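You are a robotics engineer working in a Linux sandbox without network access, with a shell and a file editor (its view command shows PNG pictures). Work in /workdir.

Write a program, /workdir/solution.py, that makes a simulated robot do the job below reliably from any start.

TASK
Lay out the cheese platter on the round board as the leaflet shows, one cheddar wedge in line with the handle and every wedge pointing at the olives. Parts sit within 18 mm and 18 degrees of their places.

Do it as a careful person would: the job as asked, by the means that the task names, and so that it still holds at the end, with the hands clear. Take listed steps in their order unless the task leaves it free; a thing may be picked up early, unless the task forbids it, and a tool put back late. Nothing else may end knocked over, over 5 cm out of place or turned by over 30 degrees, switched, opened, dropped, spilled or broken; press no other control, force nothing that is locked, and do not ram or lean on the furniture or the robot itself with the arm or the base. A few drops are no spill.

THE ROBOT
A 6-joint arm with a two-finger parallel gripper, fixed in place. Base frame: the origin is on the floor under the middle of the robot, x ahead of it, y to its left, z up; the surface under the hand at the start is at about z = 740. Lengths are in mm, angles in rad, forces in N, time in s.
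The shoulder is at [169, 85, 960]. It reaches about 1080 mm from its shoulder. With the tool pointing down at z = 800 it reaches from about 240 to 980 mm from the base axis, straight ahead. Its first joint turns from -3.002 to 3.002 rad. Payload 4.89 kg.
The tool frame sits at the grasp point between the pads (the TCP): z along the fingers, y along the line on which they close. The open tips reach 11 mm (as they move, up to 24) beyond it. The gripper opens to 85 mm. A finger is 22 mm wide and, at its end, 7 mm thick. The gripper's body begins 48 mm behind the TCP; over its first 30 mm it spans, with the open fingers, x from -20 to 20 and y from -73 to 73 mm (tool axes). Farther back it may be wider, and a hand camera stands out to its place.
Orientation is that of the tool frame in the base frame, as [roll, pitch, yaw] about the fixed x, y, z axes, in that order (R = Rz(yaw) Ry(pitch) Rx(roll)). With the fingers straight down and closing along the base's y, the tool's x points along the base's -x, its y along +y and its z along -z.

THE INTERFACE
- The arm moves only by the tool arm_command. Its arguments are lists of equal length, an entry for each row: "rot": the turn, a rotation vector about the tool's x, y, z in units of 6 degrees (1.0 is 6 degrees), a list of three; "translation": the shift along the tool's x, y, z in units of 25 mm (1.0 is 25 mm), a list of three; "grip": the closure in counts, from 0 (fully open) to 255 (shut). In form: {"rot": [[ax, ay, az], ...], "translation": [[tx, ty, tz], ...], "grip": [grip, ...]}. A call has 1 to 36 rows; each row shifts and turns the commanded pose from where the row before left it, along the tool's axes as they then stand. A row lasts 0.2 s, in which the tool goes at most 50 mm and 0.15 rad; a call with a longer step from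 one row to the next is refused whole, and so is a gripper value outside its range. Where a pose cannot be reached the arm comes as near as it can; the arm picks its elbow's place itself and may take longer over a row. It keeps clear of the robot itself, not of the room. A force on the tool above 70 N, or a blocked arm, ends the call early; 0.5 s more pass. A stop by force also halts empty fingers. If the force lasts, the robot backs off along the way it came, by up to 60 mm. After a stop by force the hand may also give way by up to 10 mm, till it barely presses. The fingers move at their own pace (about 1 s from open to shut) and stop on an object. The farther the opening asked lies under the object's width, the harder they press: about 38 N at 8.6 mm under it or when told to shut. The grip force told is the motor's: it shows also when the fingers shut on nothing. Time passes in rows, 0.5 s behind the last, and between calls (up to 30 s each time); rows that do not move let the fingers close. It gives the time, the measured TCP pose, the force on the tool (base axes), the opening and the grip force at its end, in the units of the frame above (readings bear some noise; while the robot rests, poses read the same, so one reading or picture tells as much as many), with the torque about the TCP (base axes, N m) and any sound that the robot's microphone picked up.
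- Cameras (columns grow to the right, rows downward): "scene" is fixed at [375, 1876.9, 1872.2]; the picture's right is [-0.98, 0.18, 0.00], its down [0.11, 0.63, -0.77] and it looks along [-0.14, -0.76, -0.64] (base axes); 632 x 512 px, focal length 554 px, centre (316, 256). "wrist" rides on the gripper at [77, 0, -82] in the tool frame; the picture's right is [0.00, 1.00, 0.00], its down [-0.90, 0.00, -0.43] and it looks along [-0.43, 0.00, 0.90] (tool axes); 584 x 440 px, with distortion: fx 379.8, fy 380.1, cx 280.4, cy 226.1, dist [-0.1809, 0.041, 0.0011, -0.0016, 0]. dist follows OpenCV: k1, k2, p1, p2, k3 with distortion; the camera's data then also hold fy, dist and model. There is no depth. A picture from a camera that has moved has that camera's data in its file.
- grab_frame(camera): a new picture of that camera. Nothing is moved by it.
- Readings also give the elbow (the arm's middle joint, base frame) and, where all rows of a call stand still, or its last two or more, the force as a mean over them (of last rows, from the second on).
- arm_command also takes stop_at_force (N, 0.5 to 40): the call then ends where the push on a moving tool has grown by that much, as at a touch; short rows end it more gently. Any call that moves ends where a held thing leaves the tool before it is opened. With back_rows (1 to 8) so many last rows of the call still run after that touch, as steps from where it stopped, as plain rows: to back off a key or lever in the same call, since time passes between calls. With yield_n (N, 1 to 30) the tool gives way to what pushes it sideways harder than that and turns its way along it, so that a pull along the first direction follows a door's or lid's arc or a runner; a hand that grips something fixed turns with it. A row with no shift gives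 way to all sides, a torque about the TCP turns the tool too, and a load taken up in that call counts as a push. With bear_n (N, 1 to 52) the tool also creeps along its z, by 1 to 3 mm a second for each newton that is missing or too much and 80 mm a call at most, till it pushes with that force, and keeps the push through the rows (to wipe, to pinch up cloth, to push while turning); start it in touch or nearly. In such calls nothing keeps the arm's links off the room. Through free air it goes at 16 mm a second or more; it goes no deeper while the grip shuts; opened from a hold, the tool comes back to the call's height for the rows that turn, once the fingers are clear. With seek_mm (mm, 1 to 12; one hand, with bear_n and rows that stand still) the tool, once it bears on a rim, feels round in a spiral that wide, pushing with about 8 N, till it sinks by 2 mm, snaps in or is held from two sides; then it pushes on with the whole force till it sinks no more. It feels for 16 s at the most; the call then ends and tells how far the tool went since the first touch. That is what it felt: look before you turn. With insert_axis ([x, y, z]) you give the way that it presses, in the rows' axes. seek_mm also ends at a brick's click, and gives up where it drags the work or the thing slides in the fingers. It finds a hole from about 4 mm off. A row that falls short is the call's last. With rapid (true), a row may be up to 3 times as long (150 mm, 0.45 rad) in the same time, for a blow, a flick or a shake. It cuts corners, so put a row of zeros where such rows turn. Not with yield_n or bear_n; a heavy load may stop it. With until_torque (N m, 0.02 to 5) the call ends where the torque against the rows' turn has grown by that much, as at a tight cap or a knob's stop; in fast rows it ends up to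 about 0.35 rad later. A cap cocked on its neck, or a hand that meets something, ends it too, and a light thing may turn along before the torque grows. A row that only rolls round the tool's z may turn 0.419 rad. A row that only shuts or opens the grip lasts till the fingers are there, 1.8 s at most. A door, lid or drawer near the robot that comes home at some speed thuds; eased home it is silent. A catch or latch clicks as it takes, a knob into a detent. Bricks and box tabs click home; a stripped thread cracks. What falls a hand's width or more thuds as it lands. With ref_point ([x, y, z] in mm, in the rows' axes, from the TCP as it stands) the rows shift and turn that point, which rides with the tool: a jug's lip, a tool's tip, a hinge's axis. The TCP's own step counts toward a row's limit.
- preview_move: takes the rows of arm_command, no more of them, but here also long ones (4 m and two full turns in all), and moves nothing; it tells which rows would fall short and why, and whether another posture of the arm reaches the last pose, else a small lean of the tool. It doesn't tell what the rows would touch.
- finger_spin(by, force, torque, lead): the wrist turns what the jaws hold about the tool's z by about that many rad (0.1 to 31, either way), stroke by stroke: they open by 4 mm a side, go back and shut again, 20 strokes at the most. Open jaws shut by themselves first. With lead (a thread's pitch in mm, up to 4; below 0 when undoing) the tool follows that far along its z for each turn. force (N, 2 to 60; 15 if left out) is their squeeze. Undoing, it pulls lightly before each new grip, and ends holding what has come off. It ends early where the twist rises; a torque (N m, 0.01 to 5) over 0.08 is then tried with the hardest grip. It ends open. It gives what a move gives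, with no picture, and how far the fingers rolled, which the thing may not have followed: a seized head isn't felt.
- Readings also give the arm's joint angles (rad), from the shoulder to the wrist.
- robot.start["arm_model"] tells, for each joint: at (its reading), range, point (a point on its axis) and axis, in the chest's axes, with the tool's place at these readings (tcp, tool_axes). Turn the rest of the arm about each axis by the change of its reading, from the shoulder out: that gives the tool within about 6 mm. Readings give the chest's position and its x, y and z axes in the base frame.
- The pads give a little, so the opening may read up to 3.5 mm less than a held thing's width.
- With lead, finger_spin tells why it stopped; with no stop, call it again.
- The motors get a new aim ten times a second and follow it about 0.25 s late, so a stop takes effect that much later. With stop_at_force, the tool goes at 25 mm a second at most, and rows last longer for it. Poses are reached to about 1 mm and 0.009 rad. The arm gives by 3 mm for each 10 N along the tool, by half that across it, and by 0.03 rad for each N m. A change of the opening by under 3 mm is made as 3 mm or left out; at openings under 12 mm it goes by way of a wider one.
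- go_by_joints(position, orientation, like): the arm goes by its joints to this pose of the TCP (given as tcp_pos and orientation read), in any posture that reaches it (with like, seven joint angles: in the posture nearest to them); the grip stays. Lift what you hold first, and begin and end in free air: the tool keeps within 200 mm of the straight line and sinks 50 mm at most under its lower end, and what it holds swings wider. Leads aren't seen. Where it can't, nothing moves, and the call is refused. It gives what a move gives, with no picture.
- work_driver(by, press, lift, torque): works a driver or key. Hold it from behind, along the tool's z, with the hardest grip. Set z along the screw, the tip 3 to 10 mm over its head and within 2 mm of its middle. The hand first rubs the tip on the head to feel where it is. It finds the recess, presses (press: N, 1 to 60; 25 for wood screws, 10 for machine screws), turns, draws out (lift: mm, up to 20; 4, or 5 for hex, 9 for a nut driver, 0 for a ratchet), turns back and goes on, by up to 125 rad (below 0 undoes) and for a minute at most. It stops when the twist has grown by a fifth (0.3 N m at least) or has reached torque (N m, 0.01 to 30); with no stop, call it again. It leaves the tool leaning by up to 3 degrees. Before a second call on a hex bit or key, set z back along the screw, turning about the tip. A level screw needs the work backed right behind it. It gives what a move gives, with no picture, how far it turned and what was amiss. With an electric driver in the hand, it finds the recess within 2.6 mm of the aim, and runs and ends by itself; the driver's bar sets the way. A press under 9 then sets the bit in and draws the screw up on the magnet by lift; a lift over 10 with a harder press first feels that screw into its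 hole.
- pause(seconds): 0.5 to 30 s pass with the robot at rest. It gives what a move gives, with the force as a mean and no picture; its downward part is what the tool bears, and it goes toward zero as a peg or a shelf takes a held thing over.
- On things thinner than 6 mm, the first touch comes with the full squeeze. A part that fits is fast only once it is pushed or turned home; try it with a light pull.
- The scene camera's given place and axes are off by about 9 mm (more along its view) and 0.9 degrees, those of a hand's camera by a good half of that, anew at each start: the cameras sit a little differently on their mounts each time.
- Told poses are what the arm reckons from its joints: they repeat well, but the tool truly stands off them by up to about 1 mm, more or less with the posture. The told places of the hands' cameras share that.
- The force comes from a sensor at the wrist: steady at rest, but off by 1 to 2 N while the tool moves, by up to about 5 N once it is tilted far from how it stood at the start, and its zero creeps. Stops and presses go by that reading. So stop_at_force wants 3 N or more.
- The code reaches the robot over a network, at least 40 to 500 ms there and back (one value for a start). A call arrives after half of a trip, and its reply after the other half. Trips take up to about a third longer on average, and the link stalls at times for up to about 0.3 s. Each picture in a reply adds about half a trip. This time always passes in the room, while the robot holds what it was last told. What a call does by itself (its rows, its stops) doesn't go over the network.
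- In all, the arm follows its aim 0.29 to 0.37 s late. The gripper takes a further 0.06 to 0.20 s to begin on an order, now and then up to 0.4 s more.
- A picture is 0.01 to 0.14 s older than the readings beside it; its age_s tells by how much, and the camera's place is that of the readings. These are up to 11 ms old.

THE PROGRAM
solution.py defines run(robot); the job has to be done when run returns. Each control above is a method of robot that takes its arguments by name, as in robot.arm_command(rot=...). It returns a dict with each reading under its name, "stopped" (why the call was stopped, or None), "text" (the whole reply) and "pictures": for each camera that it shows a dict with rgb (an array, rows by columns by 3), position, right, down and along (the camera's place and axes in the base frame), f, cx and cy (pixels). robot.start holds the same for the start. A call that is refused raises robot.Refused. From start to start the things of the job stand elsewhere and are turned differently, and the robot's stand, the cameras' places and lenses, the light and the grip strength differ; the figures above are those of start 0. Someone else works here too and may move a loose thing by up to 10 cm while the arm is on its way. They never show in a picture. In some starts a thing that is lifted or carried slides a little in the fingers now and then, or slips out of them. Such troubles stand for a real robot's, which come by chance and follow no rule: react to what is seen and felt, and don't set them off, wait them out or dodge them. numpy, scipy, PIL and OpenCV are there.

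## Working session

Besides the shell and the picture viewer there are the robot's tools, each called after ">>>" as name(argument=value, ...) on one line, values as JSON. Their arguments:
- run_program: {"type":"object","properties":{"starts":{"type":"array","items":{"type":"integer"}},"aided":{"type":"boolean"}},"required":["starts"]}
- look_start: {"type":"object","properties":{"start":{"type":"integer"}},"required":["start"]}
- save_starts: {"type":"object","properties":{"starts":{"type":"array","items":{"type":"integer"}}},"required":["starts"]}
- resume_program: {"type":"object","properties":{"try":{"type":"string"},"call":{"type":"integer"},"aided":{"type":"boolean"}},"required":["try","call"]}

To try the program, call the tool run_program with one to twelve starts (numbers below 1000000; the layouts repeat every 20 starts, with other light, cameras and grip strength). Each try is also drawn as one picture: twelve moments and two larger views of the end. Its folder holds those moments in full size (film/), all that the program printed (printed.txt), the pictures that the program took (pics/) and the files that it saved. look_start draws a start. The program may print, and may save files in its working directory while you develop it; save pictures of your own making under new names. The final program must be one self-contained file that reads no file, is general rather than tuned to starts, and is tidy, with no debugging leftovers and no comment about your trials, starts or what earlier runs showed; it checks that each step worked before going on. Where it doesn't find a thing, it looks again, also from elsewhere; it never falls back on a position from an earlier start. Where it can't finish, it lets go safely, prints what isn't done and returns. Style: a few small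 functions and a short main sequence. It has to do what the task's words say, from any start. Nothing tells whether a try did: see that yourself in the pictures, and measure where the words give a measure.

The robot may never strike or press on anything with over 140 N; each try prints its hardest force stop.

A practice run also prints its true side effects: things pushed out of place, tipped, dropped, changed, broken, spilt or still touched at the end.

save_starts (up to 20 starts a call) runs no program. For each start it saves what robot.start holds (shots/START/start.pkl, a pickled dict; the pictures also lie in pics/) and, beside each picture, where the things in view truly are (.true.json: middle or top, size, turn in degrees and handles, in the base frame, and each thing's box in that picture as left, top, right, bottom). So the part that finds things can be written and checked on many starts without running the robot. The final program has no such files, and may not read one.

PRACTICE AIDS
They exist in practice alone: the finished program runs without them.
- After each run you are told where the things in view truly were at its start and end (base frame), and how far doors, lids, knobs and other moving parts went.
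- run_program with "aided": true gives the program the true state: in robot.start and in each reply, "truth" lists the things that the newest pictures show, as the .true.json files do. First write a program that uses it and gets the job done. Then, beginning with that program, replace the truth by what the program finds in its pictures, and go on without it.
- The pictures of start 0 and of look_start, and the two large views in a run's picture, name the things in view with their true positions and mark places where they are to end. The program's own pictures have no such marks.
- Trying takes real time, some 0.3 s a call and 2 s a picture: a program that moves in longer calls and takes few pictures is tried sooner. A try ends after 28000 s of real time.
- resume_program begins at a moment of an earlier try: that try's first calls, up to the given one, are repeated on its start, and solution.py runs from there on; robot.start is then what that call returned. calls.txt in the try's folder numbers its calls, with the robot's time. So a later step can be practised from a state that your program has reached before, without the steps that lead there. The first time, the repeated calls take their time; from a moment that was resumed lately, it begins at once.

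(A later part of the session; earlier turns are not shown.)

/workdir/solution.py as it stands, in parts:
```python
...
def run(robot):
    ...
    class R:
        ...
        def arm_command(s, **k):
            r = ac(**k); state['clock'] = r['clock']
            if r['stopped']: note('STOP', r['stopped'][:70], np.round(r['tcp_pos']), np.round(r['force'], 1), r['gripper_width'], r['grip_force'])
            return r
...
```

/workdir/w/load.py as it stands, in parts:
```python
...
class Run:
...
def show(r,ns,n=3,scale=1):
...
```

>>> run_program(starts=[25,26,27,29,30,31,32,34,35,36], aided=true)

```text
start 25: the program ran to its end; ended at 628 s after 268 calls; force stops 0; side effects: none; picture: runs/017_start25/film.png
truly, at the start (base frame, mm): round board middle [664.0, -240.0, 748.0], turned -135.0 degrees; small olive bowl middle [484.0, -521.0, 761.0], turned -136.0 degrees; thick cheddar wedge middle [991.0, -13.0, 754.0], turned -54.0 degrees; thick brie wedge middle [933.0, 67.0, 755.0], turned -51.0 degrees; cranberry cheese bar middle [878.0, 144.0, 753.0], turned -139.0 degrees; ham roll middle [384.0, -313.0, 753.0], turned -139.0 degrees; honey pot middle [494.0, -425.0, 758.0], turned -136.0 degrees; salami rose middle [436.0, -366.0, 756.0], turned -136.0 degrees; thick cheddar wedge middle [931.0, -56.0, 754.0], turned -50.0 degrees; thick brie wedge middle [873.0, 24.0, 755.0], turned -54.0 degrees; cranberry cheese bar middle [818.0, 101.0, 753.0], turned -143.0 degrees; ham roll middle [331.0, -365.0, 753.0], turned -136.0 degrees; almond pot middle [433.0, -469.0, 758.0], turned -136.0 degrees; salami rose middle [383.0, -418.0, 756.0], turned -86.0 degrees; thick cheddar wedge middle [871.0, -99.0, 754.0], turned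 -46.0 degrees; thick brie wedge middle [813.0, -20.0, 755.0], turned -57.0 degrees
truly, at the end (base frame, mm): round board middle [664.0, -240.0, 748.0], turned -135.0 degrees; small olive bowl middle [645.0, -219.0, 773.0], turned -106.0 degrees; thick cheddar wedge middle [699.0, -275.0, 766.0], turned -46.0 degrees; thick brie wedge middle [720.0, -199.0, 767.0], turned 16.0 degrees; cranberry cheese bar middle [509.0, -256.0, 765.0], turned -165.0 degrees; ham roll middle [781.0, -182.0, 765.0], turned 15.0 degrees; honey pot middle [765.0, -251.0, 770.0], turned -61.0 degrees; salami rose middle [731.0, -131.0, 768.0], turned -102.0 degrees; thick cheddar wedge middle [664.0, -141.0, 766.0], turned 75.0 degrees; thick brie wedge middle [589.0, -163.0, 767.0], turned 135.0 degrees; cranberry cheese bar middle [745.0, -316.0, 765.0], turned -45.0 degrees; ham roll middle [607.0, -356.0, 765.0], turned -105.0 degrees; almond pot middle [614.0, -99.0, 770.0], turned -46.0 degrees; salami rose middle [676.0, -339.0, 768.0], turned -25.0 degrees; thick cheddar wedge middle [569.0, -239.0, 766.0], turned -165.0 degrees; thick brie wedge middle [624.0, -293.0, 767.0], turned -104.0 degrees
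The platter is laid out.
 386.3 #36 TRUTH moved salami rose [436.0, -366.0, 756.0] [432.0, -371.0, 756.0] -135.0 0
 392.1 #36 PICK failed rose [-1.2  0.1  0.3] 30.4 0.0
 405.3 #38 LOST at hover rose [ 437.4 -365.3    0. ]
 408.7 #39 CHECK oli1 che3 bri3 hon1 alm1 cra1 ros2 bar3 ham3 worst ('cheddar', 4.3)
 414.9 #40 SURVEY [878.2  14.9] oli1 che3 bri3 hon1 alm1 cra1 ros2 bar3 ham3
 422.5 #41 SURVEY [ 411.6 -451.8] oli1 che3 bri3 hon1 alm1 cra1 ros3 bar3 ham3 6 events
time 628.0 cpu 89 pics 55 worst [('cheddar', 4.8), ('bar', 3.4), ('brie', 3.3)]

start 26: the program ran to its end; ended at 705 s after 264 calls; force stops 0; side effects: none; picture: runs/017_start26/film.png
truly, at the start (base frame, mm): round board middle [569.0, -193.0, 748.0], turned -135.0 degrees; small olive bowl middle [362.0, -483.0, 761.0], turned -134.0 degrees; thick cheddar wedge middle [882.0, 33.0, 754.0], turned -46.0 degrees; thick brie wedge middle [814.0, 104.0, 755.0], turned -43.0 degrees; cranberry cheese bar middle [748.0, 172.0, 753.0], turned -131.0 degrees; ham roll middle [258.0, -278.0, 753.0], turned -137.0 degrees; honey pot middle [371.0, -388.0, 758.0], turned -134.0 degrees; salami rose middle [311.0, -330.0, 756.0], turned -134.0 degrees; thick cheddar wedge middle [829.0, -18.0, 754.0], turned -42.0 degrees; thick brie wedge middle [761.0, 53.0, 755.0], turned -46.0 degrees; cranberry cheese bar middle [695.0, 121.0, 753.0], turned -135.0 degrees; ham roll middle [207.0, -331.0, 753.0], turned -134.0 degrees; almond pot middle [310.0, -432.0, 758.0], turned -134.0 degrees; salami rose middle [260.0, -383.0, 756.0], turned -84.0 degrees; thick cheddar wedge middle [775.0, -69.0, 754.0], turned -38.0 degrees; thick brie wedge middle [707.0, 1.0, 755.0], turned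 -49.0 degrees
truly, at the end (base frame, mm): round board middle [569.0, -193.0, 748.0], turned -135.0 degrees; small olive bowl middle [550.0, -172.0, 773.0], turned -89.0 degrees; thick cheddar wedge middle [606.0, -227.0, 766.0], turned -45.0 degrees; thick brie wedge middle [625.0, -152.0, 767.0], turned 17.0 degrees; cranberry cheese bar middle [585.0, -36.0, 765.0], turned -105.0 degrees; ham roll middle [687.0, -134.0, 765.0], turned 15.0 degrees; honey pot middle [670.0, -204.0, 770.0], turned -149.0 degrees; salami rose middle [637.0, -84.0, 768.0], turned -89.0 degrees; thick cheddar wedge middle [570.0, -97.0, 766.0], turned 75.0 degrees; thick brie wedge middle [531.0, -246.0, 767.0], turned -103.0 degrees; cranberry cheese bar middle [415.0, -208.0, 765.0], turned -165.0 degrees; ham roll middle [513.0, -310.0, 765.0], turned -105.0 degrees; almond pot middle [518.0, -53.0, 770.0], turned -41.0 degrees; salami rose middle [584.0, -292.0, 768.0], turned -11.0 degrees; thick cheddar wedge middle [476.0, -193.0, 766.0], turned -165.0 degrees; thick brie wedge middle [496.0, -117.0, 767.0], turned 136.0 degrees
The platter is laid out.
 336.1 #28 STOP stopped in row 11: the force on the tool changed by as much as was ask [518. -53. 787.] [ 0.2 -0.9 -0.8] 44.6 4.6
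 659.2 #50 STOP stopped in row 4: the held thing left the tool; the commanded pose is  [ 261. -277.  768.] [ 0.3  0.4 -0.5] 56.5 1.0
 659.2 #50 PICK failed ham [ 0.6 -0.2  0.2] 56.5 1.0 3 events
time 704.5 cpu 82 pics 53 worst [('cheddar', 2.8), ('ham', 2.8), ('brie', 2.4)]

start 27: the program ran to its end; ended at 576 s after 251 calls; force stops 0; side effects: none; picture: runs/017_start27/film.png
truly, at the start (base frame, mm): round board middle [664.0, -169.0, 748.0], turned -135.0 degrees; small olive bowl middle [487.0, -462.0, 761.0], turned -135.0 degrees; thick cheddar wedge middle [993.0, 69.0, 754.0], turned -51.0 degrees; thick brie wedge middle [931.0, 144.0, 755.0], turned -48.0 degrees; cranberry cheese bar middle [871.0, 218.0, 753.0], turned -136.0 degrees; ham roll middle [387.0, -255.0, 753.0], turned -138.0 degrees; honey pot middle [497.0, -367.0, 758.0], turned -135.0 degrees; salami rose middle [439.0, -307.0, 756.0], turned -135.0 degrees; thick cheddar wedge middle [936.0, 22.0, 754.0], turned -47.0 degrees; thick brie wedge middle [874.0, 98.0, 755.0], turned -51.0 degrees; cranberry cheese bar middle [814.0, 171.0, 753.0], turned -140.0 degrees; ham roll middle [334.0, -307.0, 753.0], turned -135.0 degrees; almond pot middle [436.0, -410.0, 758.0], turned -135.0 degrees; salami rose middle [386.0, -359.0, 756.0], turned -85.0 degrees; thick cheddar wedge middle [879.0, -25.0, 754.0], turned -43.0 degrees; thick brie wedge middle [817.0, 51.0, 755.0], turned -54.0 degrees
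truly, at the end (base frame, mm): round board middle [664.0, -169.0, 748.0], turned -135.0 degrees; small olive bowl middle [646.0, -150.0, 773.0], turned -106.0 degrees; thick cheddar wedge middle [700.0, -204.0, 766.0], turned -44.0 degrees; thick brie wedge middle [719.0, -129.0, 767.0], turned 17.0 degrees; cranberry cheese bar middle [683.0, -14.0, 765.0], turned -105.0 degrees; ham roll middle [608.0, -286.0, 765.0], turned -105.0 degrees; honey pot middle [766.0, -182.0, 770.0], turned -61.0 degrees; salami rose middle [677.0, -269.0, 768.0], turned -75.0 degrees; thick cheddar wedge middle [666.0, -74.0, 766.0], turned 74.0 degrees; thick brie wedge middle [591.0, -95.0, 767.0], turned 134.0 degrees; cranberry cheese bar middle [511.0, -184.0, 765.0], turned -165.0 degrees; ham roll middle [783.0, -112.0, 765.0], turned 15.0 degrees; almond pot middle [614.0, -30.0, 770.0], turned -45.0 degrees; salami rose middle [733.0, -61.0, 768.0], turned -70.0 degrees; thick cheddar wedge middle [571.0, -168.0, 766.0], turned -164.0 degrees; thick brie wedge middle [626.0, -223.0, 767.0], turned -105.0 degrees
The platter is laid out.
 422.0 #38 STOP stopped in row 11: the force on the tool changed by as much as was ask [682. -13. 784.] [ 0.  -0.3  0.3] 21.6 12.8 1 events
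time 575.5 cpu 77 pics 49 worst [('cheddar', 3.6), ('ham', 3.3), ('honey', 2.6)]

start 29: the program ran to its end; ended at 654 s after 259 calls; force stops 0; side effects: none; picture: runs/017_start29/film.png
truly, at the start (base frame, mm): round board middle [629.0, -134.0, 748.0], turned -135.0 degrees; small olive bowl middle [444.0, -400.0, 761.0], turned -130.0 degrees; thick cheddar wedge middle [956.0, 126.0, 754.0], turned -35.0 degrees; thick brie wedge middle [876.0, 183.0, 755.0], turned -32.0 degrees; cranberry cheese bar middle [798.0, 238.0, 753.0], turned -120.0 degrees; ham roll middle [326.0, -202.0, 753.0], turned -133.0 degrees; honey pot middle [445.0, -304.0, 758.0], turned -130.0 degrees; salami rose middle [382.0, -250.0, 756.0], turned -130.0 degrees; thick cheddar wedge middle [913.0, 66.0, 754.0], turned -31.0 degrees; thick brie wedge middle [833.0, 123.0, 755.0], turned -35.0 degrees; cranberry cheese bar middle [755.0, 178.0, 753.0], turned -124.0 degrees; ham roll middle [278.0, -259.0, 753.0], turned -130.0 degrees; almond pot middle [388.0, -353.0, 758.0], turned -130.0 degrees; salami rose middle [334.0, -307.0, 756.0], turned -80.0 degrees; thick cheddar wedge middle [870.0, 6.0, 754.0], turned -27.0 degrees; thick brie wedge middle [790.0, 63.0, 755.0], turned -38.0 degrees
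truly, at the end (base frame, mm): round board middle [629.0, -134.0, 748.0], turned -135.0 degrees; small olive bowl middle [609.0, -113.0, 773.0], turned -101.0 degrees; thick cheddar wedge middle [664.0, -169.0, 766.0], turned -45.0 degrees; thick brie wedge middle [690.0, -92.0, 767.0], turned 15.0 degrees; cranberry cheese bar middle [708.0, -211.0, 765.0], turned -45.0 degrees; ham roll middle [745.0, -76.0, 765.0], turned 15.0 degrees; honey pot middle [727.0, -146.0, 770.0], turned -145.0 degrees; salami rose middle [697.0, -27.0, 768.0], turned -103.0 degrees; thick cheddar wedge middle [628.0, -36.0, 766.0], turned 74.0 degrees; thick brie wedge middle [589.0, -188.0, 767.0], turned -105.0 degrees; cranberry cheese bar middle [644.0, 22.0, 765.0], turned -105.0 degrees; ham roll middle [510.0, -15.0, 765.0], turned -45.0 degrees; almond pot middle [577.0, 8.0, 770.0], turned -41.0 degrees; salami rose middle [490.0, -81.0, 768.0], turned -106.0 degrees; thick cheddar wedge middle [531.0, -134.0, 766.0], turned -164.0 degrees; thick brie wedge middle [553.0, -59.0, 767.0], turned 135.0 degrees
The platter is laid out.
  70.8 #12 STOP stopped in row 11: the force on the tool changed by as much as was ask [ 608. -113.  779.] [0.2 0.3 0.1] 54.4 11.1
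 194.0 #20 STOP stopped in row 11: the force on the tool changed by as much as was ask [683. -93. 787.] [0.  0.5 0.1] 24.4 2.1
 357.9 #31 STOP stopped in row 11: the force on the tool changed by as much as was ask [ 520. -200.  781.] [0.4 0.2 0. ] 44.8 5.6 3 events
time 653.4 cpu 80 pics 53 worst [('brie', 7.4), ('cheddar', 3.8), ('bar', 2.3)]

start 30: the program ran to its end; ended at 588 s after 252 calls; force stops 0; side effects: none; picture: runs/017_start30/film.png
truly, at the start (base frame, mm): round board middle [700.0, -205.0, 748.0], turned -135.0 degrees; small olive bowl middle [519.0, -477.0, 761.0], turned -125.0 degrees; thick cheddar wedge middle [1022.0, 60.0, 754.0], turned -39.0 degrees; thick brie wedge middle [946.0, 122.0, 755.0], turned -36.0 degrees; cranberry cheese bar middle [872.0, 181.0, 753.0], turned -124.0 degrees; ham roll middle [384.0, -291.0, 753.0], turned -128.0 degrees; honey pot middle [513.0, -382.0, 758.0], turned -125.0 degrees; salami rose middle [445.0, -334.0, 756.0], turned -125.0 degrees; thick cheddar wedge middle [975.0, 2.0, 754.0], turned -35.0 degrees; thick brie wedge middle [899.0, 64.0, 755.0], turned -39.0 degrees; cranberry cheese bar middle [826.0, 124.0, 753.0], turned -128.0 degrees; ham roll middle [342.0, -351.0, 753.0], turned -125.0 degrees; almond pot middle [460.0, -435.0, 758.0], turned -125.0 degrees; salami rose middle [402.0, -394.0, 756.0], turned -75.0 degrees; thick cheddar wedge middle [929.0, -55.0, 754.0], turned -31.0 degrees; thick brie wedge middle [853.0, 7.0, 755.0], turned -42.0 degrees
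truly, at the end (base frame, mm): round board middle [700.0, -205.0, 748.0], turned -135.0 degrees; small olive bowl middle [678.0, -187.0, 773.0], turned -95.0 degrees; thick cheddar wedge middle [697.0, -110.0, 766.0], turned 74.0 degrees; thick brie wedge middle [753.0, -165.0, 767.0], turned 15.0 degrees; cranberry cheese bar middle [716.0, -50.0, 765.0], turned -105.0 degrees; ham roll middle [811.0, -150.0, 765.0], turned 15.0 degrees; honey pot middle [797.0, -218.0, 770.0], turned -50.0 degrees; salami rose middle [764.0, -97.0, 768.0], turned -96.0 degrees; thick cheddar wedge middle [734.0, -241.0, 766.0], turned -46.0 degrees; thick brie wedge middle [658.0, -260.0, 767.0], turned -106.0 degrees; cranberry cheese bar middle [777.0, -284.0, 765.0], turned -45.0 degrees; ham roll middle [578.0, -86.0, 765.0], turned -45.0 degrees; almond pot middle [645.0, -66.0, 770.0], turned -51.0 degrees; salami rose middle [557.0, -154.0, 768.0], turned -120.0 degrees; thick cheddar wedge middle [599.0, -206.0, 766.0], turned -165.0 degrees; thick brie wedge middle [621.0, -129.0, 767.0], turned 136.0 degrees
The platter is laid out.
 209.5 #22 STOP stopped in row 10: the force on the tool changed by as much as was ask [ 657. -259.  784.] [-0.1 -0.1  0.8] 26.8 7.4
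 297.0 #28 STOP stopped in row 11: the force on the tool changed by as much as was ask [645. -66. 781.] [-0.6 -0.2  0.6] 45.1 8.3
 434.1 #38 STOP stopped in row 11: the force on the tool changed by as much as was ask [714. -50. 783.] [-0.2 -0.3  0.7] 21.6 11.3
 463.2 #40 STOP stopped in row 11: the force on the tool changed by as much as was ask [ 776. -284.  784.] [ 0.3 -0.1  0.8] 21.6 13.1
 510.4 #44 STOP stopped in row 4: the held thing left the tool; the commanded pose is  [ 296. -411.  767.] [0.4 0.  0.6] 49.5 1.4 5 events
time 587.7 cpu 77 pics 49 worst [('cheddar', 6.0), ('brie', 3.9), ('ham', 3.9)]

start 31: the program ran to its end; ended at 950 s after 406 calls; force stops 0; side effects: none; picture: runs/017_start31/film.png
truly, at the start (base frame, mm): round board middle [629.0, -275.0, 748.0], turned -135.0 degrees; small olive bowl middle [459.0, -575.0, 761.0], turned -131.0 degrees; thick cheddar wedge middle [959.0, -14.0, 754.0], turned -38.0 degrees; thick brie wedge middle [882.0, 46.0, 755.0], turned -35.0 degrees; cranberry cheese bar middle [808.0, 105.0, 753.0], turned -123.0 degrees; ham roll middle [342.0, -377.0, 753.0], turned -134.0 degrees; honey pot middle [461.0, -479.0, 758.0], turned -131.0 degrees; salami rose middle [398.0, -425.0, 756.0], turned -131.0 degrees; thick cheddar wedge middle [914.0, -73.0, 754.0], turned -34.0 degrees; thick brie wedge middle [837.0, -12.0, 755.0], turned -38.0 degrees; cranberry cheese bar middle [762.0, 47.0, 753.0], turned -127.0 degrees; ham roll middle [294.0, -433.0, 753.0], turned -131.0 degrees; almond pot middle [404.0, -528.0, 758.0], turned -131.0 degrees; salami rose middle [350.0, -481.0, 756.0], turned -81.0 degrees; thick cheddar wedge middle [868.0, -131.0, 754.0], turned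 -30.0 degrees; thick brie wedge middle [791.0, -70.0, 755.0], turned -41.0 degrees
truly, at the end (base frame, mm): round board middle [629.0, -275.0, 748.0], turned -135.0 degrees; small olive bowl middle [607.0, -257.0, 773.0], turned -121.0 degrees; thick cheddar wedge middle [657.0, -316.0, 766.0], turned -33.0 degrees; thick brie wedge middle [682.0, -235.0, 767.0], turned 15.0 degrees; cranberry cheese bar middle [644.0, -121.0, 765.0], turned -105.0 degrees; ham roll middle [740.0, -220.0, 765.0], turned 15.0 degrees; honey pot middle [725.0, -288.0, 770.0], turned -52.0 degrees; salami rose middle [693.0, -168.0, 768.0], turned -116.0 degrees; thick cheddar wedge middle [627.0, -179.0, 766.0], turned 74.0 degrees; thick brie wedge middle [644.0, -260.0, 767.0], turned -74.0 degrees; cranberry cheese bar middle [473.0, -294.0, 765.0], turned -165.0 degrees; ham roll middle [506.0, -156.0, 765.0], turned -45.0 degrees; almond pot middle [575.0, -136.0, 770.0], turned -86.0 degrees; salami rose middle [639.0, -374.0, 768.0], turned -96.0 degrees; thick cheddar wedge middle [533.0, -276.0, 766.0], turned -167.0 degrees; thick brie wedge middle [791.0, -70.0, 755.0], turned -41.0 degrees
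Not in place: brie, brie
 100.7 #14 STOP stopped in row 11: the force on the tool changed by as much as was ask [ 661. -310.  783.] [-0.9  0.   0.3] 26.0 9.6
 129.0 #16 STOP stopped in row 11: the force on the tool changed by as much as was ask [ 627. -181.  786.] [-1.  -0.3 -0.8] 22.1 1.8
 142.8 #18 CHECK oli1 che3 bri3 hon1 alm1 cra1 ros3 bar3 ham3 worst ('cheddar', 8.5)
 224.5 #23 STOP stopped in row 11: the force on the tool changed by as much as was ask [ 682. -236.  784.] [-0.5 -0.1  0.6] 26.5 7.0
 249.9 #25 STOP stopped in row 16: the held thing left the tool; the commanded pose is [ 645. -256.  824.] [-0.5 -0.2  0.4] 23.9 0.1
 249.9 #25 CARRY False [59.  74.6 42.3] 23.9 0.1
 256.4 #26 TRUTH moved thick cheddar wedge [662.0, -310.0, 766.0] [657.0, -316.0, 766.0] -33.0 0 84 events
time 949.8 cpu 153 pics 89 worst [('brie', 89.0), ('cheddar', 12.0), ('ham', 4.6)]

start 32: the program ran to its end; ended at 653 s after 254 calls; force stops 0; side effects: none; picture: runs/017_start32/film.png
truly, at the start (base frame, mm): round board middle [700.0, -134.0, 748.0], turned -135.0 degrees; thick cheddar wedge middle [1038.0, 128.0, 754.0], turned -39.0 degrees; thick brie wedge middle [962.0, 190.0, 755.0], turned -36.0 degrees; cranberry cheese bar middle [888.0, 249.0, 753.0], turned -124.0 degrees; ham roll middle [414.0, -201.0, 753.0], turned -140.0 degrees; salami rose middle [464.0, -255.0, 756.0], turned -137.0 degrees; thick cheddar wedge middle [992.0, 71.0, 754.0], turned -35.0 degrees; thick brie wedge middle [915.0, 132.0, 755.0], turned -39.0 degrees; cranberry cheese bar middle [841.0, 191.0, 753.0], turned -128.0 degrees; ham roll middle [360.0, -251.0, 753.0], turned -137.0 degrees; almond pot middle [458.0, -357.0, 758.0], turned -137.0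 degrees; salami rose middle [410.0, -305.0, 756.0], turned -87.0 degrees; thick cheddar wedge middle [945.0, 13.0, 754.0], turned -31.0 degrees; thick brie wedge middle [869.0, 74.0, 755.0], turned -42.0 degrees; cranberry cheese bar middle [795.0, 134.0, 753.0], turned -132.0 degrees; ham roll middle [305.0, -301.0, 753.0], turned -134.0 degrees
truly, at the end (base frame, mm): round board middle [700.0, -134.0, 748.0], turned -135.0 degrees; small olive bowl middle [679.0, -113.0, 773.0], turned -107.0 degrees; thick cheddar wedge middle [700.0, -35.0, 766.0], turned 78.0 degrees; thick brie wedge middle [754.0, -92.0, 767.0], turned 15.0 degrees; cranberry cheese bar middle [778.0, -211.0, 765.0], turned -45.0 degrees; ham roll middle [579.0, -14.0, 765.0], turned 135.0 degrees; honey pot middle [798.0, -145.0, 770.0], turned -138.0 degrees; salami rose middle [711.0, -231.0, 768.0], turned -93.0 degrees; thick cheddar wedge middle [734.0, -169.0, 766.0], turned -46.0 degrees; thick brie wedge middle [658.0, -188.0, 767.0], turned -105.0 degrees; cranberry cheese bar middle [714.0, 22.0, 765.0], turned -105.0 degrees; ham roll middle [642.0, -249.0, 765.0], turned -105.0 degrees; almond pot middle [647.0, 7.0, 770.0], turned -47.0 degrees; salami rose middle [559.0, -81.0, 768.0], turned -42.0 degrees; thick cheddar wedge middle [602.0, -133.0, 766.0], turned -165.0 degrees; thick brie wedge middle [623.0, -59.0, 767.0], turned 134.0 degrees
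The platter is laid out.
 271.2 #24 STOP stopped in row 11: the force on the tool changed by as much as was ask [623. -59. 783.] [-0.3 -0.3  0.4] 26.5 8.5
 361.3 #30 STOP stopped in row 10: the force on the tool changed by as much as was ask [ 591. -201.  780.] [-0.1  0.   0.5] 44.9 7.1 2 events
time 652.6 cpu 75 pics 50 worst [('cheddar', 4.7), ('ham', 3.2), ('cheddar', 3.0)]

start 34: the program ran to its end; ended at 883 s after 358 calls; force stops 0; side effects: none; picture: runs/017_start34/film.png
truly, at the start (base frame, mm): round board middle [489.0, 350.0, 748.0], turned -90.0 degrees; small olive bowl middle [561.0, 8.0, 761.0], turned -95.0 degrees; thick cheddar wedge middle [549.0, 748.0, 754.0], turned 2.0 degrees; thick brie wedge middle [451.0, 745.0, 755.0], turned 5.0 degrees; cranberry cheese bar middle [356.0, 743.0, 753.0], turned -83.0 degrees; ham roll middle [350.0, 100.0, 753.0], turned -98.0 degrees; honey pot middle [506.0, 87.0, 758.0], turned -95.0 degrees; salami rose middle [424.0, 94.0, 756.0], turned -95.0 degrees; thick cheddar wedge middle [550.0, 674.0, 754.0], turned 6.0 degrees; thick brie wedge middle [453.0, 672.0, 755.0], turned 2.0 degrees; cranberry cheese bar middle [358.0, 669.0, 753.0], turned -87.0 degrees; ham roll middle [344.0, 27.0, 753.0], turned -95.0 degrees; almond pot middle [488.0, 14.0, 758.0], turned -95.0 degrees; salami rose middle [417.0, 20.0, 756.0], turned -45.0 degrees; thick cheddar wedge middle [552.0, 600.0, 754.0], turned 10.0 degrees; thick brie wedge middle [454.0, 598.0, 755.0], turned -1.0 degrees
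truly, at the end (base frame, mm): round board middle [490.0, 350.0, 748.0], turned -90.0 degrees; small olive bowl middle [461.0, 352.0, 773.0], turned -49.0 degrees; thick cheddar wedge middle [539.0, 352.0, 766.0], turned 0.0 degrees; thick brie wedge middle [501.0, 416.0, 767.0], turned 61.0 degrees; cranberry cheese bar middle [393.0, 230.0, 765.0], turned -120.0 degrees; ham roll middle [321.0, 351.0, 765.0], turned -180.0 degrees; honey pot middle [568.0, 412.0, 770.0], turned -95.0 degrees; salami rose middle [353.0, 288.0, 768.0], turned -60.0 degrees; thick cheddar wedge middle [424.0, 417.0, 766.0], turned 115.0 degrees; thick brie wedge middle [501.0, 283.0, 767.0], turned -60.0 degrees; cranberry cheese bar middle [602.0, 348.0, 765.0], turned 0.0 degrees; ham roll middle [534.0, 229.0, 765.0], turned -60.0 degrees; almond pot middle [353.0, 412.0, 770.0], turned -37.0 degrees; salami rose middle [569.0, 287.0, 768.0], turned 15.0 degrees; thick cheddar wedge middle [423.0, 283.0, 766.0], turned -120.0 degrees; thick brie wedge middle [384.0, 350.0, 767.0], turned 177.0 degrees
The platter is laid out.
  52.7 #12 SURVEY [463.  21.] oli1 che3 bri3 hon1 alm1 cra1 ros3 bar2 ham3
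  74.3 #13 STOP stopped in row 11: the force on the tool changed by as much as was ask [463. 351. 779.] [-0.2 -0.2  0.7] 53.6 7.3
  80.6 #14 CHECK oli1 che3 bri3 hon1 alm1 cra1 ros3 bar2 ham3 worst ('olives', 0.2)
 109.2 #16 CHECK oli1 che3 bri3 hon1 alm1 cra1 ros3 bar2 ham3 worst ('cheddar', 2.5)
 138.8 #18 CHECK oli1 che3 bri3 hon1 alm1 cra1 ros3 bar2 ham3 worst ('cheddar', 4.2)
 161.9 #19 STOP stopped in row 10: the force on the tool changed by as much as was ask [424. 284. 783.] [ 0.2 -0.3  0.8] 27.4 16.9
 171.4 #20 CHECK oli1 che3 bri3 hon1 alm1 cra1 ros3 bar2 ham3 worst ('cheddar', 5.2) 52 events
time 882.1 cpu 123 pics 71 worst [('rose', 7.6), ('cheddar', 4.5), ('ham', 3.0)]

start 35: the program ran to its end; ended at 603 s after 253 calls; force stops 0; side effects: none; picture: runs/017_start35/film.png
truly, at the start (base frame, mm): round board middle [664.0, -169.0, 748.0], turned -135.0 degrees; small olive bowl middle [464.0, -469.0, 761.0], turned -143.0 degrees; thick cheddar wedge middle [986.0, 67.0, 754.0], turned -48.0 degrees; thick brie wedge middle [921.0, 140.0, 755.0], turned -45.0 degrees; cranberry cheese bar middle [858.0, 211.0, 753.0], turned -133.0 degrees; ham roll middle [393.0, -250.0, 753.0], turned -146.0 degrees; honey pot middle [487.0, -376.0, 758.0], turned -143.0 degrees; salami rose middle [437.0, -310.0, 756.0], turned -143.0 degrees; thick cheddar wedge middle [931.0, 18.0, 754.0], turned -44.0 degrees; thick brie wedge middle [866.0, 91.0, 755.0], turned -48.0 degrees; cranberry cheese bar middle [803.0, 162.0, 753.0], turned -137.0 degrees; ham roll middle [334.0, -294.0, 753.0], turned -143.0 degrees; almond pot middle [420.0, -411.0, 758.0], turned -143.0 degrees; salami rose middle [378.0, -354.0, 756.0], turned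 -93.0 degrees; thick cheddar wedge middle [875.0, -31.0, 754.0], turned -40.0 degrees; thick brie wedge middle [810.0, 42.0, 755.0], turned -51.0 degrees
truly, at the end (base frame, mm): round board middle [664.0, -169.0, 748.0], turned -135.0 degrees; small olive bowl middle [642.0, -150.0, 773.0], turned -113.0 degrees; thick cheddar wedge middle [699.0, -205.0, 766.0], turned -45.0 degrees; thick brie wedge middle [718.0, -131.0, 767.0], turned 15.0 degrees; cranberry cheese bar middle [681.0, -16.0, 765.0], turned -105.0 degrees; ham roll middle [609.0, -286.0, 765.0], turned 75.0 degrees; honey pot middle [762.0, -183.0, 770.0], turned -129.0 degrees; salami rose middle [522.0, -119.0, 768.0], turned -98.0 degrees; thick cheddar wedge middle [663.0, -78.0, 766.0], turned 74.0 degrees; thick brie wedge middle [591.0, -97.0, 767.0], turned 134.0 degrees; cranberry cheese bar middle [509.0, -186.0, 765.0], turned -165.0 degrees; ham roll middle [546.0, -53.0, 765.0], turned -45.0 degrees; almond pot middle [610.0, -31.0, 770.0], turned -41.0 degrees; salami rose middle [674.0, -271.0, 768.0], turned -34.0 degrees; thick cheddar wedge middle [571.0, -170.0, 766.0], turned -166.0 degrees; thick brie wedge middle [626.0, -224.0, 767.0], turned -105.0 degrees
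The platter is laid out.
 121.9 #16 STOP stopped in row 11: the force on the tool changed by as much as was ask [663. -76. 783.] [-0.5 -0.4  1.3] 26.7 9.6
 298.9 #28 STOP stopped in row 11: the force on the tool changed by as much as was ask [612. -31. 783.] [-0.5  0.5  0.6] 44.7 4.9
 327.6 #30 STOP stopped in row 10: the force on the tool changed by as much as was ask [ 557. -238.  782.] [-0.7 -0.2  1.2] 45.6 6.4
 441.3 #38 STOP stopped in row 11: the force on the tool changed by as much as was ask [681. -16. 783.] [-0.1 -0.2  0.9] 21.9 7.2
 500.4 #42 STOP stopped in row 11: the force on the tool changed by as much as was ask [ 744. -250.  785.] [-0.8 -0.1  0.6] 21.9 7.3 5 events
time 603.3 cpu 77 pics 50 worst [('cheddar', 3.4), ('cheddar', 3.2), ('bar', 3.2)]

start 36: the program ran to its end; ended at 634 s after 251 calls; force stops 0; side effects: none; picture: runs/017_start36/film.png
truly, at the start (base frame, mm): round board middle [594.0, -240.0, 748.0], turned -135.0 degrees; small olive bowl middle [399.0, -532.0, 761.0], turned -142.0 degrees; thick cheddar wedge middle [903.0, -1.0, 754.0], turned -43.0 degrees; thick brie wedge middle [831.0, 65.0, 755.0], turned -40.0 degrees; cranberry cheese bar middle [761.0, 129.0, 753.0], turned -128.0 degrees; ham roll middle [322.0, -315.0, 753.0], turned -145.0 degrees; honey pot middle [420.0, -438.0, 758.0], turned -142.0 degrees; salami rose middle [368.0, -373.0, 756.0], turned -142.0 degrees; thick cheddar wedge middle [853.0, -56.0, 754.0], turned -39.0 degrees; thick brie wedge middle [781.0, 11.0, 755.0], turned -43.0 degrees; cranberry cheese bar middle [711.0, 75.0, 753.0], turned -132.0 degrees; ham roll middle [264.0, -361.0, 753.0], turned -142.0 degrees; almond pot middle [354.0, -475.0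, 758.0], turned -142.0 degrees; salami rose middle [310.0, -419.0, 756.0], turned -92.0 degrees; thick cheddar wedge middle [803.0, -110.0, 754.0], turned -35.0 degrees; thick brie wedge middle [731.0, -44.0, 755.0], turned -46.0 degrees
truly, at the end (base frame, mm): round board middle [594.0, -240.0, 748.0], turned -135.0 degrees; small olive bowl middle [572.0, -221.0, 773.0], turned -97.0 degrees; thick cheddar wedge middle [628.0, -275.0, 766.0], turned -46.0 degrees; thick brie wedge middle [647.0, -202.0, 767.0], turned 15.0 degrees; cranberry cheese bar middle [609.0, -86.0, 765.0], turned -105.0 degrees; ham roll middle [709.0, -186.0, 765.0], turned 15.0 degrees; honey pot middle [692.0, -254.0, 770.0], turned -51.0 degrees; salami rose middle [660.0, -135.0, 768.0], turned -112.0 degrees; thick cheddar wedge middle [594.0, -148.0, 766.0], turned 74.0 degrees; thick brie wedge middle [555.0, -294.0, 767.0], turned -105.0 degrees; cranberry cheese bar middle [439.0, -256.0, 765.0], turned -165.0 degrees; ham roll middle [475.0, -122.0, 765.0], turned -45.0 degrees; almond pot middle [540.0, -103.0, 770.0], turned -52.0 degrees; salami rose middle [603.0, -341.0, 768.0], turned -16.0 degrees; thick cheddar wedge middle [501.0, -242.0, 766.0], turned -166.0 degrees; thick brie wedge middle [521.0, -168.0, 767.0], turned 135.0 degrees
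The platter is laid out.
  72.3 #12 STOP stopped in row 11: the force on the tool changed by as much as was ask [ 574. -223.  780.] [ 0.1 -0.1  0.7] 54.3 10.3
 255.9 #24 STOP stopped in row 11: the force on the tool changed by as much as was ask [ 520. -168.  783.] [0.3 0.1 0.2] 27.2 9.6
 287.2 #26 STOP stopped in row 11: the force on the tool changed by as much as was ask [ 693. -255.  780.] [0.2 0.1 0.4] 45.2 6.7
 378.2 #32 STOP stopped in row 11: the force on the tool changed by as much as was ask [ 454. -191.  782.] [-0.1  0.3  0.7] 33.1 18.3
 437.4 #36 STOP stopped in row 10: the force on the tool changed by as much as was ask [ 662. -137.  782.] [ 0.2 -0.2  1.3] 33.5 18.3
 466.7 #38 STOP stopped in row 11: the force on the tool changed by as much as was ask [610. -87. 784.] [ 0.2 -0.2  0.7] 21.6 10.9
 496.3 #40 STOP stopped in row 11: the force on the tool changed by as much as was ask [ 439. -258.  784.] [ 0.  -0.4  0.3] 21.6 8.9 9 events
time 634.0 cpu 80 pics 49 worst [('cheddar', 3.8), ('bar', 3.7), ('rose', 3.2)]
```

```bash
cd /workdir; sed -i "s/if r\['stopped'\]: note('STOP', /if r['stopped']: note('stop' if 'as much as was ask' in r['stopped'] else 'STOP', /" w/debug.py; cut -c1-170 runs/017_start31/log.txt | sed -n 12,50p; echo; grep -vE "CHECK|check|stop|STOP" runs/017_start34/log.txt | cut -c1-150 | sed -n 1,200p | grep -vE " (pick|carry) " | head -50
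```

```text
 100.7 #14 carry [-0.   0.6  0.5] 26.0 9.6
 107.3 #15 check oli1 che3 bri3 hon1 alm1 cra1 ros3 bar3 ham3 worst ('olives', 2.9)
 112.9 #16 approach cheddar [910.1 -73.8 326.3] d [0.8 0.  0. ] fit 0.65 cost 0.18 w 25.900963836224168 lean 0 745
 119.3 #16 pick cheddar [-0.9  0.1 -0.2] 24.8 7.1
 129.0 #16 STOP stopped in row 11: the force on the tool changed by as much as was ask [ 627. -181.  786.] [-1.  -0.3 -0.8] 22.1 1.8
 129.0 #16 carry [0.6 0.9 3.2] 22.1 1.8
 142.8 #18 CHECK oli1 che3 bri3 hon1 alm1 cra1 ros3 bar3 ham3 worst ('cheddar', 8.5)
 148.9 #19 approach cheddar [ 627.2 -173.2   76. ] d [ 0.8 -0.8  0. ] fit 0.59 cost 0.21 w 25.900963836224168 lean 0 483
 155.6 #19 pick cheddar [ 0.3  0.4 -0.4] 25.3 8.9
 161.5 #19 carry [0.  0.5 0.1] 25.3 8.9
 168.6 #20 check oli1 che3 bri3 hon1 alm1 cra1 ros3 bar3 ham3 worst ('olives', 2.7)
 174.8 #21 approach cheddar [ 865.3 -131.3  330.8] d [ 0.  -0.8  0. ] fit 0.66 cost 0.18 w 25.900963836224168 lean 0 707
 181.2 #21 pick cheddar [ 0.6 -0.4 -0.8] 25.5 8.7
 191.7 #21 carry [1.  1.  0.4] 25.5 9.2
 200.2 #22 check oli1 che3 bri3 hon1 alm1 cra1 ros3 bar3 ham3 worst ('olives', 2.8)
 208.0 #23 approach brie [879.3  44.7 324.8] d [1.5 0.  0. ] fit 0.57 cost 0.11 w 27.855494177510526 lean 0 713
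 215.2 #23 pick brie [0.1 0.8 0.3] 26.5 6.7
 224.5 #23 STOP stopped in row 11: the force on the tool changed by as much as was ask [ 682. -236.  784.] [-0.5 -0.1  0.6] 26.5 7.0
 224.5 #23 carry [ 0.9 -0.   0.4] 26.5 7.0
 230.6 #24 check oli1 che3 bri3 hon1 alm1 cra1 ros3 bar3 ham3 worst ('olives', 2.5)
 237.5 #25 approach brie [834.1 -13.3 321.8] d [0.8 0.  0. ] fit 0.59 cost 0.12 w 27.855494177510526 lean 0 665
 244.1 #25 pick brie [-0.  -0.1 -1.2] 26.9 7.6
 249.9 #25 STOP stopped in row 16: the held thing left the tool; the commanded pose is [ 645. -256.  824.] [-0.5 -0.2  0.4] 23.9 0.1
 249.9 #25 CARRY False [59.  74.6 42.3] 23.9 0.1
 256.4 #26 TRUTH moved thick cheddar wedge [662.0, -310.0, 766.0] [657.0, -316.0, 766.0] -33.0 0
 256.4 #26 CHECK oli1 che3 bri3 hon1 alm1 cra1 ros3 bar3 ham3 worst ('brie', 89.0)
 262.9 #27 approach brie [ 642.6 -261.   286.1] d [ 0.8 -0.8  0. ] fit 0.5 cost 2.41 w 29.304308772868893 lean 0 533
 266.6 #27 STOP stopped in row 4: the force on the tool changed by as much as was aske [ 648. -262.  812.] [ 0.  -0.8  0.4] 40.5 0.2
 266.6 #27 PICK failed brie [ 0.1  0.2 28.9] 40.5 0.2
 272.7 #28 CHECK oli1 che3 bri3 hon1 alm1 cra1 ros3 bar3 ham3 worst ('brie', 88.6)
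 279.9 #29 approach brie [ 642.6 -261.7  286.1] d [0.8 0.  0. ] fit 0.52 cost 2.41 w 29.304308772868893 lean 0 533
 283.0 #29 STOP stopped in row 4: the force on the tool changed by as much as was aske [ 648. -262.  812.] [-0.6 -0.1  0.7] 42.1 0.4
 283.0 #29 PICK failed brie [ 0.5  0.1 28.9] 42.1 0.4
 289.1 #30 CHECK oli1 che3 bri3 hon1 alm1 cra1 ros3 bar3 ham3 worst ('brie', 89.0)
 295.1 #31 approach brie [ 642.6 -261.7  286.1] d [ 0.8 -0.8  0. ] fit 0.51 cost 2.4 w 29.304308772868893 lean 0 533
 298.4 #31 STOP stopped in row 5: the force on the tool changed by as much as was aske [ 647. -263.  812.] [-0.4 -0.2  1.3] 41.2 0.1
 298.4 #31 PICK failed brie [-0.1 -0.5 28.7] 41.2 0.1
 304.7 #32 CHECK oli1 che3 bri3 hon1 alm1 cra1 ros3 bar3 ham3 worst ('brie', 88.8)
 311.9 #33 approach brie [ 642.6 -261.7  286.1] d [ 0.8 -0.8  0. ] fit 0.51 cost 2.28 w 27.855494177510526 lean 0 529

  11.2 #3 found [462.8 355.2   0. ]
  37.9 #10 calibrated [462.7 351.    0.1] [ 4.  -4.4  0.4 -0.2 -0.8  0.3] [36.8 30.4]
  44.2 #11 survey [462.3 681. ] oli0 che3 bri3 hon0 alm0 cra0 ros0 bar2 ham0
  52.7 #12 SURVEY [463.  21.] oli1 che3 bri3 hon1 alm1 cra1 ros3 bar2 ham3
  58.5 #13 approach olives [562.2   9.8   0. ] d [ 0.8 -0.8  0. ] fit 0.58 cost 0.01 w 54.58504477435539 lean 0 388
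  87.2 #15 approach cheddar [549.6 748.5   1.5] d [0.  0.8 0. ] fit 0.67 cost 0.1 w 25.900963836224168 lean 0 787
 115.5 #17 approach cheddar [551.6 674.5   5.9] d [0. 0. 0.] fit 0.67 cost 0.17 w 25.900963836224168 lean 0 726
 144.8 #19 approach cheddar [554.3 601.   10.4] d [-0.8  0.   0. ] fit 0.66 cost 0.24 w 25.900963836224168 lean 0 668
 178.5 #21 approach brie [452.3 746.5   4.4] d [0. 0. 0.] fit 0.59 cost 0.11 w 27.855494177510526 lean 0 734
 209.1 #23 TRUTH moved thick brie wedge [453.0, 672.0, 755.0] [512.0, 649.0, 755.0] 2.0 0
 209.1 #23 LOST at hover brie [454.3 672.5   0. ]
 214.8 #24 TRUTH moved thick brie wedge [512.0, 649.0, 755.0] [521.0, 646.0, 755.0] 2.0 0
 223.6 #25 approach brie [456.3 598.5 359.1] d [-0.8 -0.8  0. ] fit 0.58 cost 0.23 w 27.855494177510526 lean 0 606
 254.3 #27 SURVEY [462.3 681. ] oli1 che3 bri3 hon1 alm1 cra1 ros3 bar2 ham3
 260.7 #28 approach brie [522.9 646.5   1.5] d [0.8 0.  0. ] fit 0.57 cost 0.17 w 27.855494177510526 lean 0 686
 291.1 #30 approach honey [508.2  88.5   0. ] d [0. 0. 0.] fit 0.62 cost 0.13 w 45.98740035934703 lean 0 341
 320.5 #32 approach almonds [490.2  15.8   0. ] d [ 0.  -0.8  0. ] fit 0.58 cost 0.07 w 45.98740035934703 lean 0 313
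 352.1 #34 approach cranberries [495.4 -59.    0. ] d [ 0.  -0.8  0. ] fit 0.59 cost 0.02 w 45.98740035934703 lean 0 323
 381.7 #36 approach rose [424.7  95.    0. ] d [1.5 0.  0. ] fit 0.71 cost 0.04 w 33.99068722212607 lean 0 259
 410.0 #38 approach rose [418.7  21.    0. ] d [0.8 0.  0. ] fit 0.73 cost 0.04 w 33.99068722212607 lean 0 240
 440.2 #40 approach rose [412.7 -53.    0. ] d [0. 0. 0.] fit 0.73 cost 0.04 w 33.99068722212607 lean 0 236
 471.3 #42 approach bar [356.8 743.7   5.9] d [0.8 0.  1.5] fit 0.59 cost 0.25 w 22.0 lean 0 692
 487.6 #42 CARRY False [ 0.6 -0.1 16. ] 21.7 13.6
 503.8 #43 TRUTH moved small olive bowl [461.0, 350.0, 773.0] [468.0, 356.0, 773.0] -34.0 0
 503.8 #43 TRUTH moved salami rose [354.0, 288.0, 768.0] [346.0, 293.0, 768.0] -60.0 0
 503.8 #43 TRUTH moved thick cheddar wedge [422.0, 421.0, 766.0] [440.0, 441.0, 766.0] 105.0 0
 503.8 #43 TRUTH moved almond pot [355.0, 412.0, 770.0] [333.0, 362.0, 770.0] -37.0 0
 503.8 #43 TRUTH moved thick cheddar wedge [425.0, 286.0, 766.0] [444.0, 313.0, 766.0] -152.0 0
 503.8 #43 TRUTH moved thick brie wedge [386.0, 350.0, 767.0] [383.0, 526.0, 751.0] 171.0 0
 517.7 #45 approach bar [360.8 595.7 178.8] d [0. 0. 0.] fit 0.6 cost 0.28 w 22.0 lean 0 556
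 544.1 #47 approach cheddar [441.3 441.8 105.8] d [0. 0. 0.] fit 0.58 cost 0.64 w 27.165841881184853 lean 0 470
 570.9 #49 approach cheddar [445.3 314.5 208.6] d [0.8 0.  0. ] fit 0.54 cost 0.35 w 25.900963836224168 lean 0 385
 597.9 #51 approach olives [469.8 357.8   0. ] d [ 0.8 -0.8  0. ] fit 0.57 cost 0.38 w 54.58504477435539 lean 0 432
 624.0 #53 approach almonds [334.6 363.    0. ] d [0. 0. 0.] fit 0.63 cost 0.02 w 45.98740035934703 lean 0 341
 650.4 #55 approach rose [347.8 293.8   0. ] d [0.8 0.8 0. ] fit 0.65 cost 0.02 w 33.99068722212607 lean 0 297
 676.9 #57 approach ham [348.7 101.8 172.8] d [2.2 0.  0. ] fit 0.63 cost 0.37 w 52.0 lean 0 184
 709.0 #59 approach ham [342.7  27.8 175.8] d [3. 0. 0.] fit 0.62 cost 0.41 w 52.0 lean 0 162
 741.4 #61 approach ham [336.7 -45.5 178.8] d [ 3.  -0.8  0. ] fit 0.61 cost 0.34 w 52.0 lean 0 158
 774.2 #63 approach brie [386.1 525.  171.3] d [-2.2  1.5 -1.5] fit 0.58 cost 1.5 w 29.304308772868886 lean 0 502
 778.6 #63 PICK failed brie [-0.3 -0.2  6.2] 41.0 0.5
 793.8 #65 approach brie [385.3 525.  171.3] d [-2.2  1.5 -1.5] fit 0.58 cost 1.3 w 29.304308772868886 lean 0 502
 821.8 #67 SURVEY [462.3 681. ] oli1 che3 bri3 hon1 alm1 cra1 ros3 bar3 ham3
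 827.7 #68 approach bar [356.  744.5   7.4] d [0. 0. 0.] fit 0.61 cost 0.35 w 22.0 lean 0 692
 859.4 #70 approach bar [358.7 670.5   3. ] d [0.8 0.  0. ] fit 0.58 cost 0.42 w 22.0 lean 0 624
```

```bash
cd /workdir; python3 - <<'E'
import sys; sys.path.insert(0,'w')
from load import *
r=Run('31'); show(r,[17,18,25,26,27,89],3)
E
```

```text
(no output)
```

View /workdir/w/a.png

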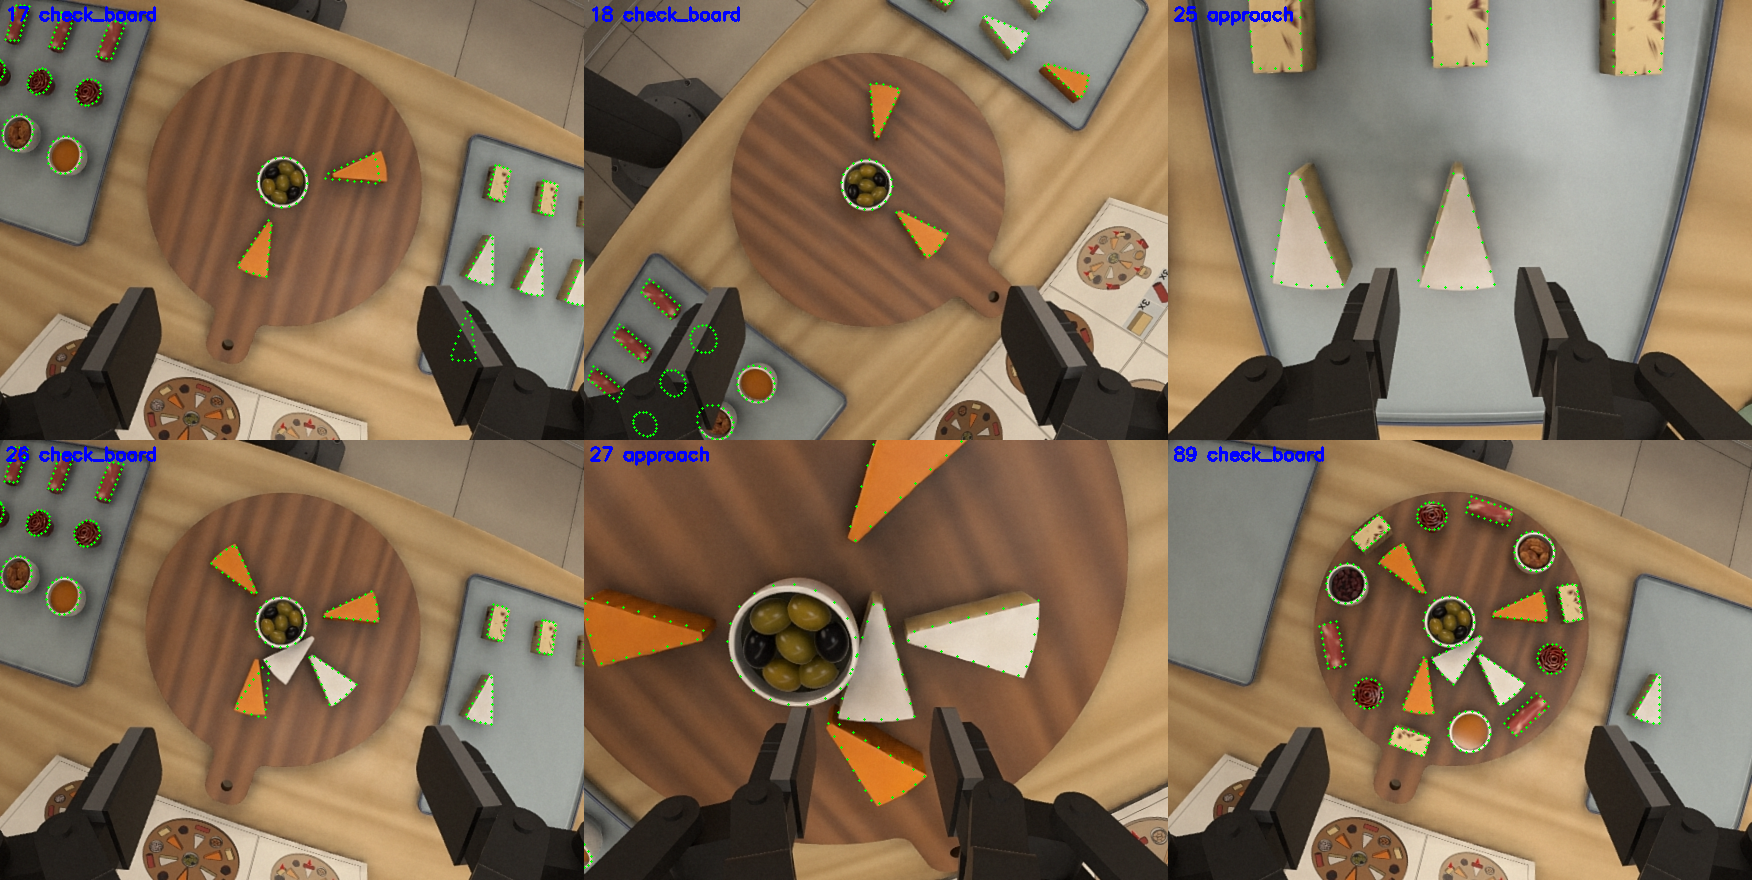

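```bash
cd /workdir; grep -nE "^ *(4[67][0-9]|48[0-9]|49[0-9]|50[0-9])\." runs/017_start34/log.txt | cut -c1-200; head -3 runs/017_start34/calls.txt | cut -c1-300; awk '1' runs/017_start34/calls.txt | grep -nE " (4[67][0-9]|48[0-9]|49[0-9]|50[0-5])\.[0-9]" | cut -c1-260; python3 - <<'E'
import sys; sys.path.insert(0,'w')
from load import *
r=Run('34'); show(r,[11,41,42,43,63,71],3)
E
```

```text
64: 463.5 #41 CHECK oli1 che3 bri3 hon1 alm1 cra1 ros3 bar2 ham3 worst ('cheddar', 5.7)
65: 471.3 #42 approach bar [356.8 743.7   5.9] d [0.8 0.  1.5] fit 0.59 cost 0.25 w 22.0 lean 0 692
66: 477.8 #42 pick bar [ 0.  -0.3  0.3] 22.0 10.9
67: 487.6 #42 STOP stopped in row 9: the force on the tool changed by as much as was aske [393. 230. 800.] [-0.1 -0.2  0.2] 21.7 13.6
68: 487.6 #42 CARRY False [ 0.6 -0.1 16. ] 21.7 13.6
69: 496.8 #42 STOP stopped in row 9: the force on the tool changed by as much as was aske [358. 743. 786.] [ 0.1 -0.6  0.1] 21.7 13.5
70: 496.8 #42 carry [ 0.1 -0.1 14.7] 21.7 13.5
71: 503.8 #43 TRUTH moved small olive bowl [461.0, 350.0, 773.0] [468.0, 356.0, 773.0] -34.0 0
72: 503.8 #43 TRUTH moved salami rose [354.0, 288.0, 768.0] [346.0, 293.0, 768.0] -60.0 0
73: 503.8 #43 TRUTH moved thick cheddar wedge [422.0, 421.0, 766.0] [440.0, 441.0, 766.0] 105.0 0
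74: 503.8 #43 TRUTH moved almond pot [355.0, 412.0, 770.0] [333.0, 362.0, 770.0] -37.0 0
75: 503.8 #43 TRUTH moved thick cheddar wedge [425.0, 286.0, 766.0] [444.0, 313.0, 766.0] -152.0 0
76: 503.8 #43 TRUTH moved thick brie wedge [386.0, 350.0, 767.0] [383.0, 526.0, 751.0] 171.0 0
1 1.4 s arm_command
2 4.9 s arm_command
3 5.2 s grab_frame
185:185 460.8 s arm_command
186:186 463.5 s arm_command
187:187 463.8 s grab_frame
188:188 471.3 s arm_command
189:189 471.6 s grab_frame
190:190 472.8 s arm_command
191:191 475.7 s arm_command
192:192 477.8 s arm_command
193:193 479.7 s arm_command
194:194 485.1 s arm_command
195:195 487.6 s arm_command
196:196 488.9 s arm_command
197:197 494.2 s arm_command
198:198 496.8 s arm_command
199:199 498.7 s arm_command
200:200 500.2 s arm_command
201:201 503.8 s arm_command
202:202 504.1 s grab_frame
```

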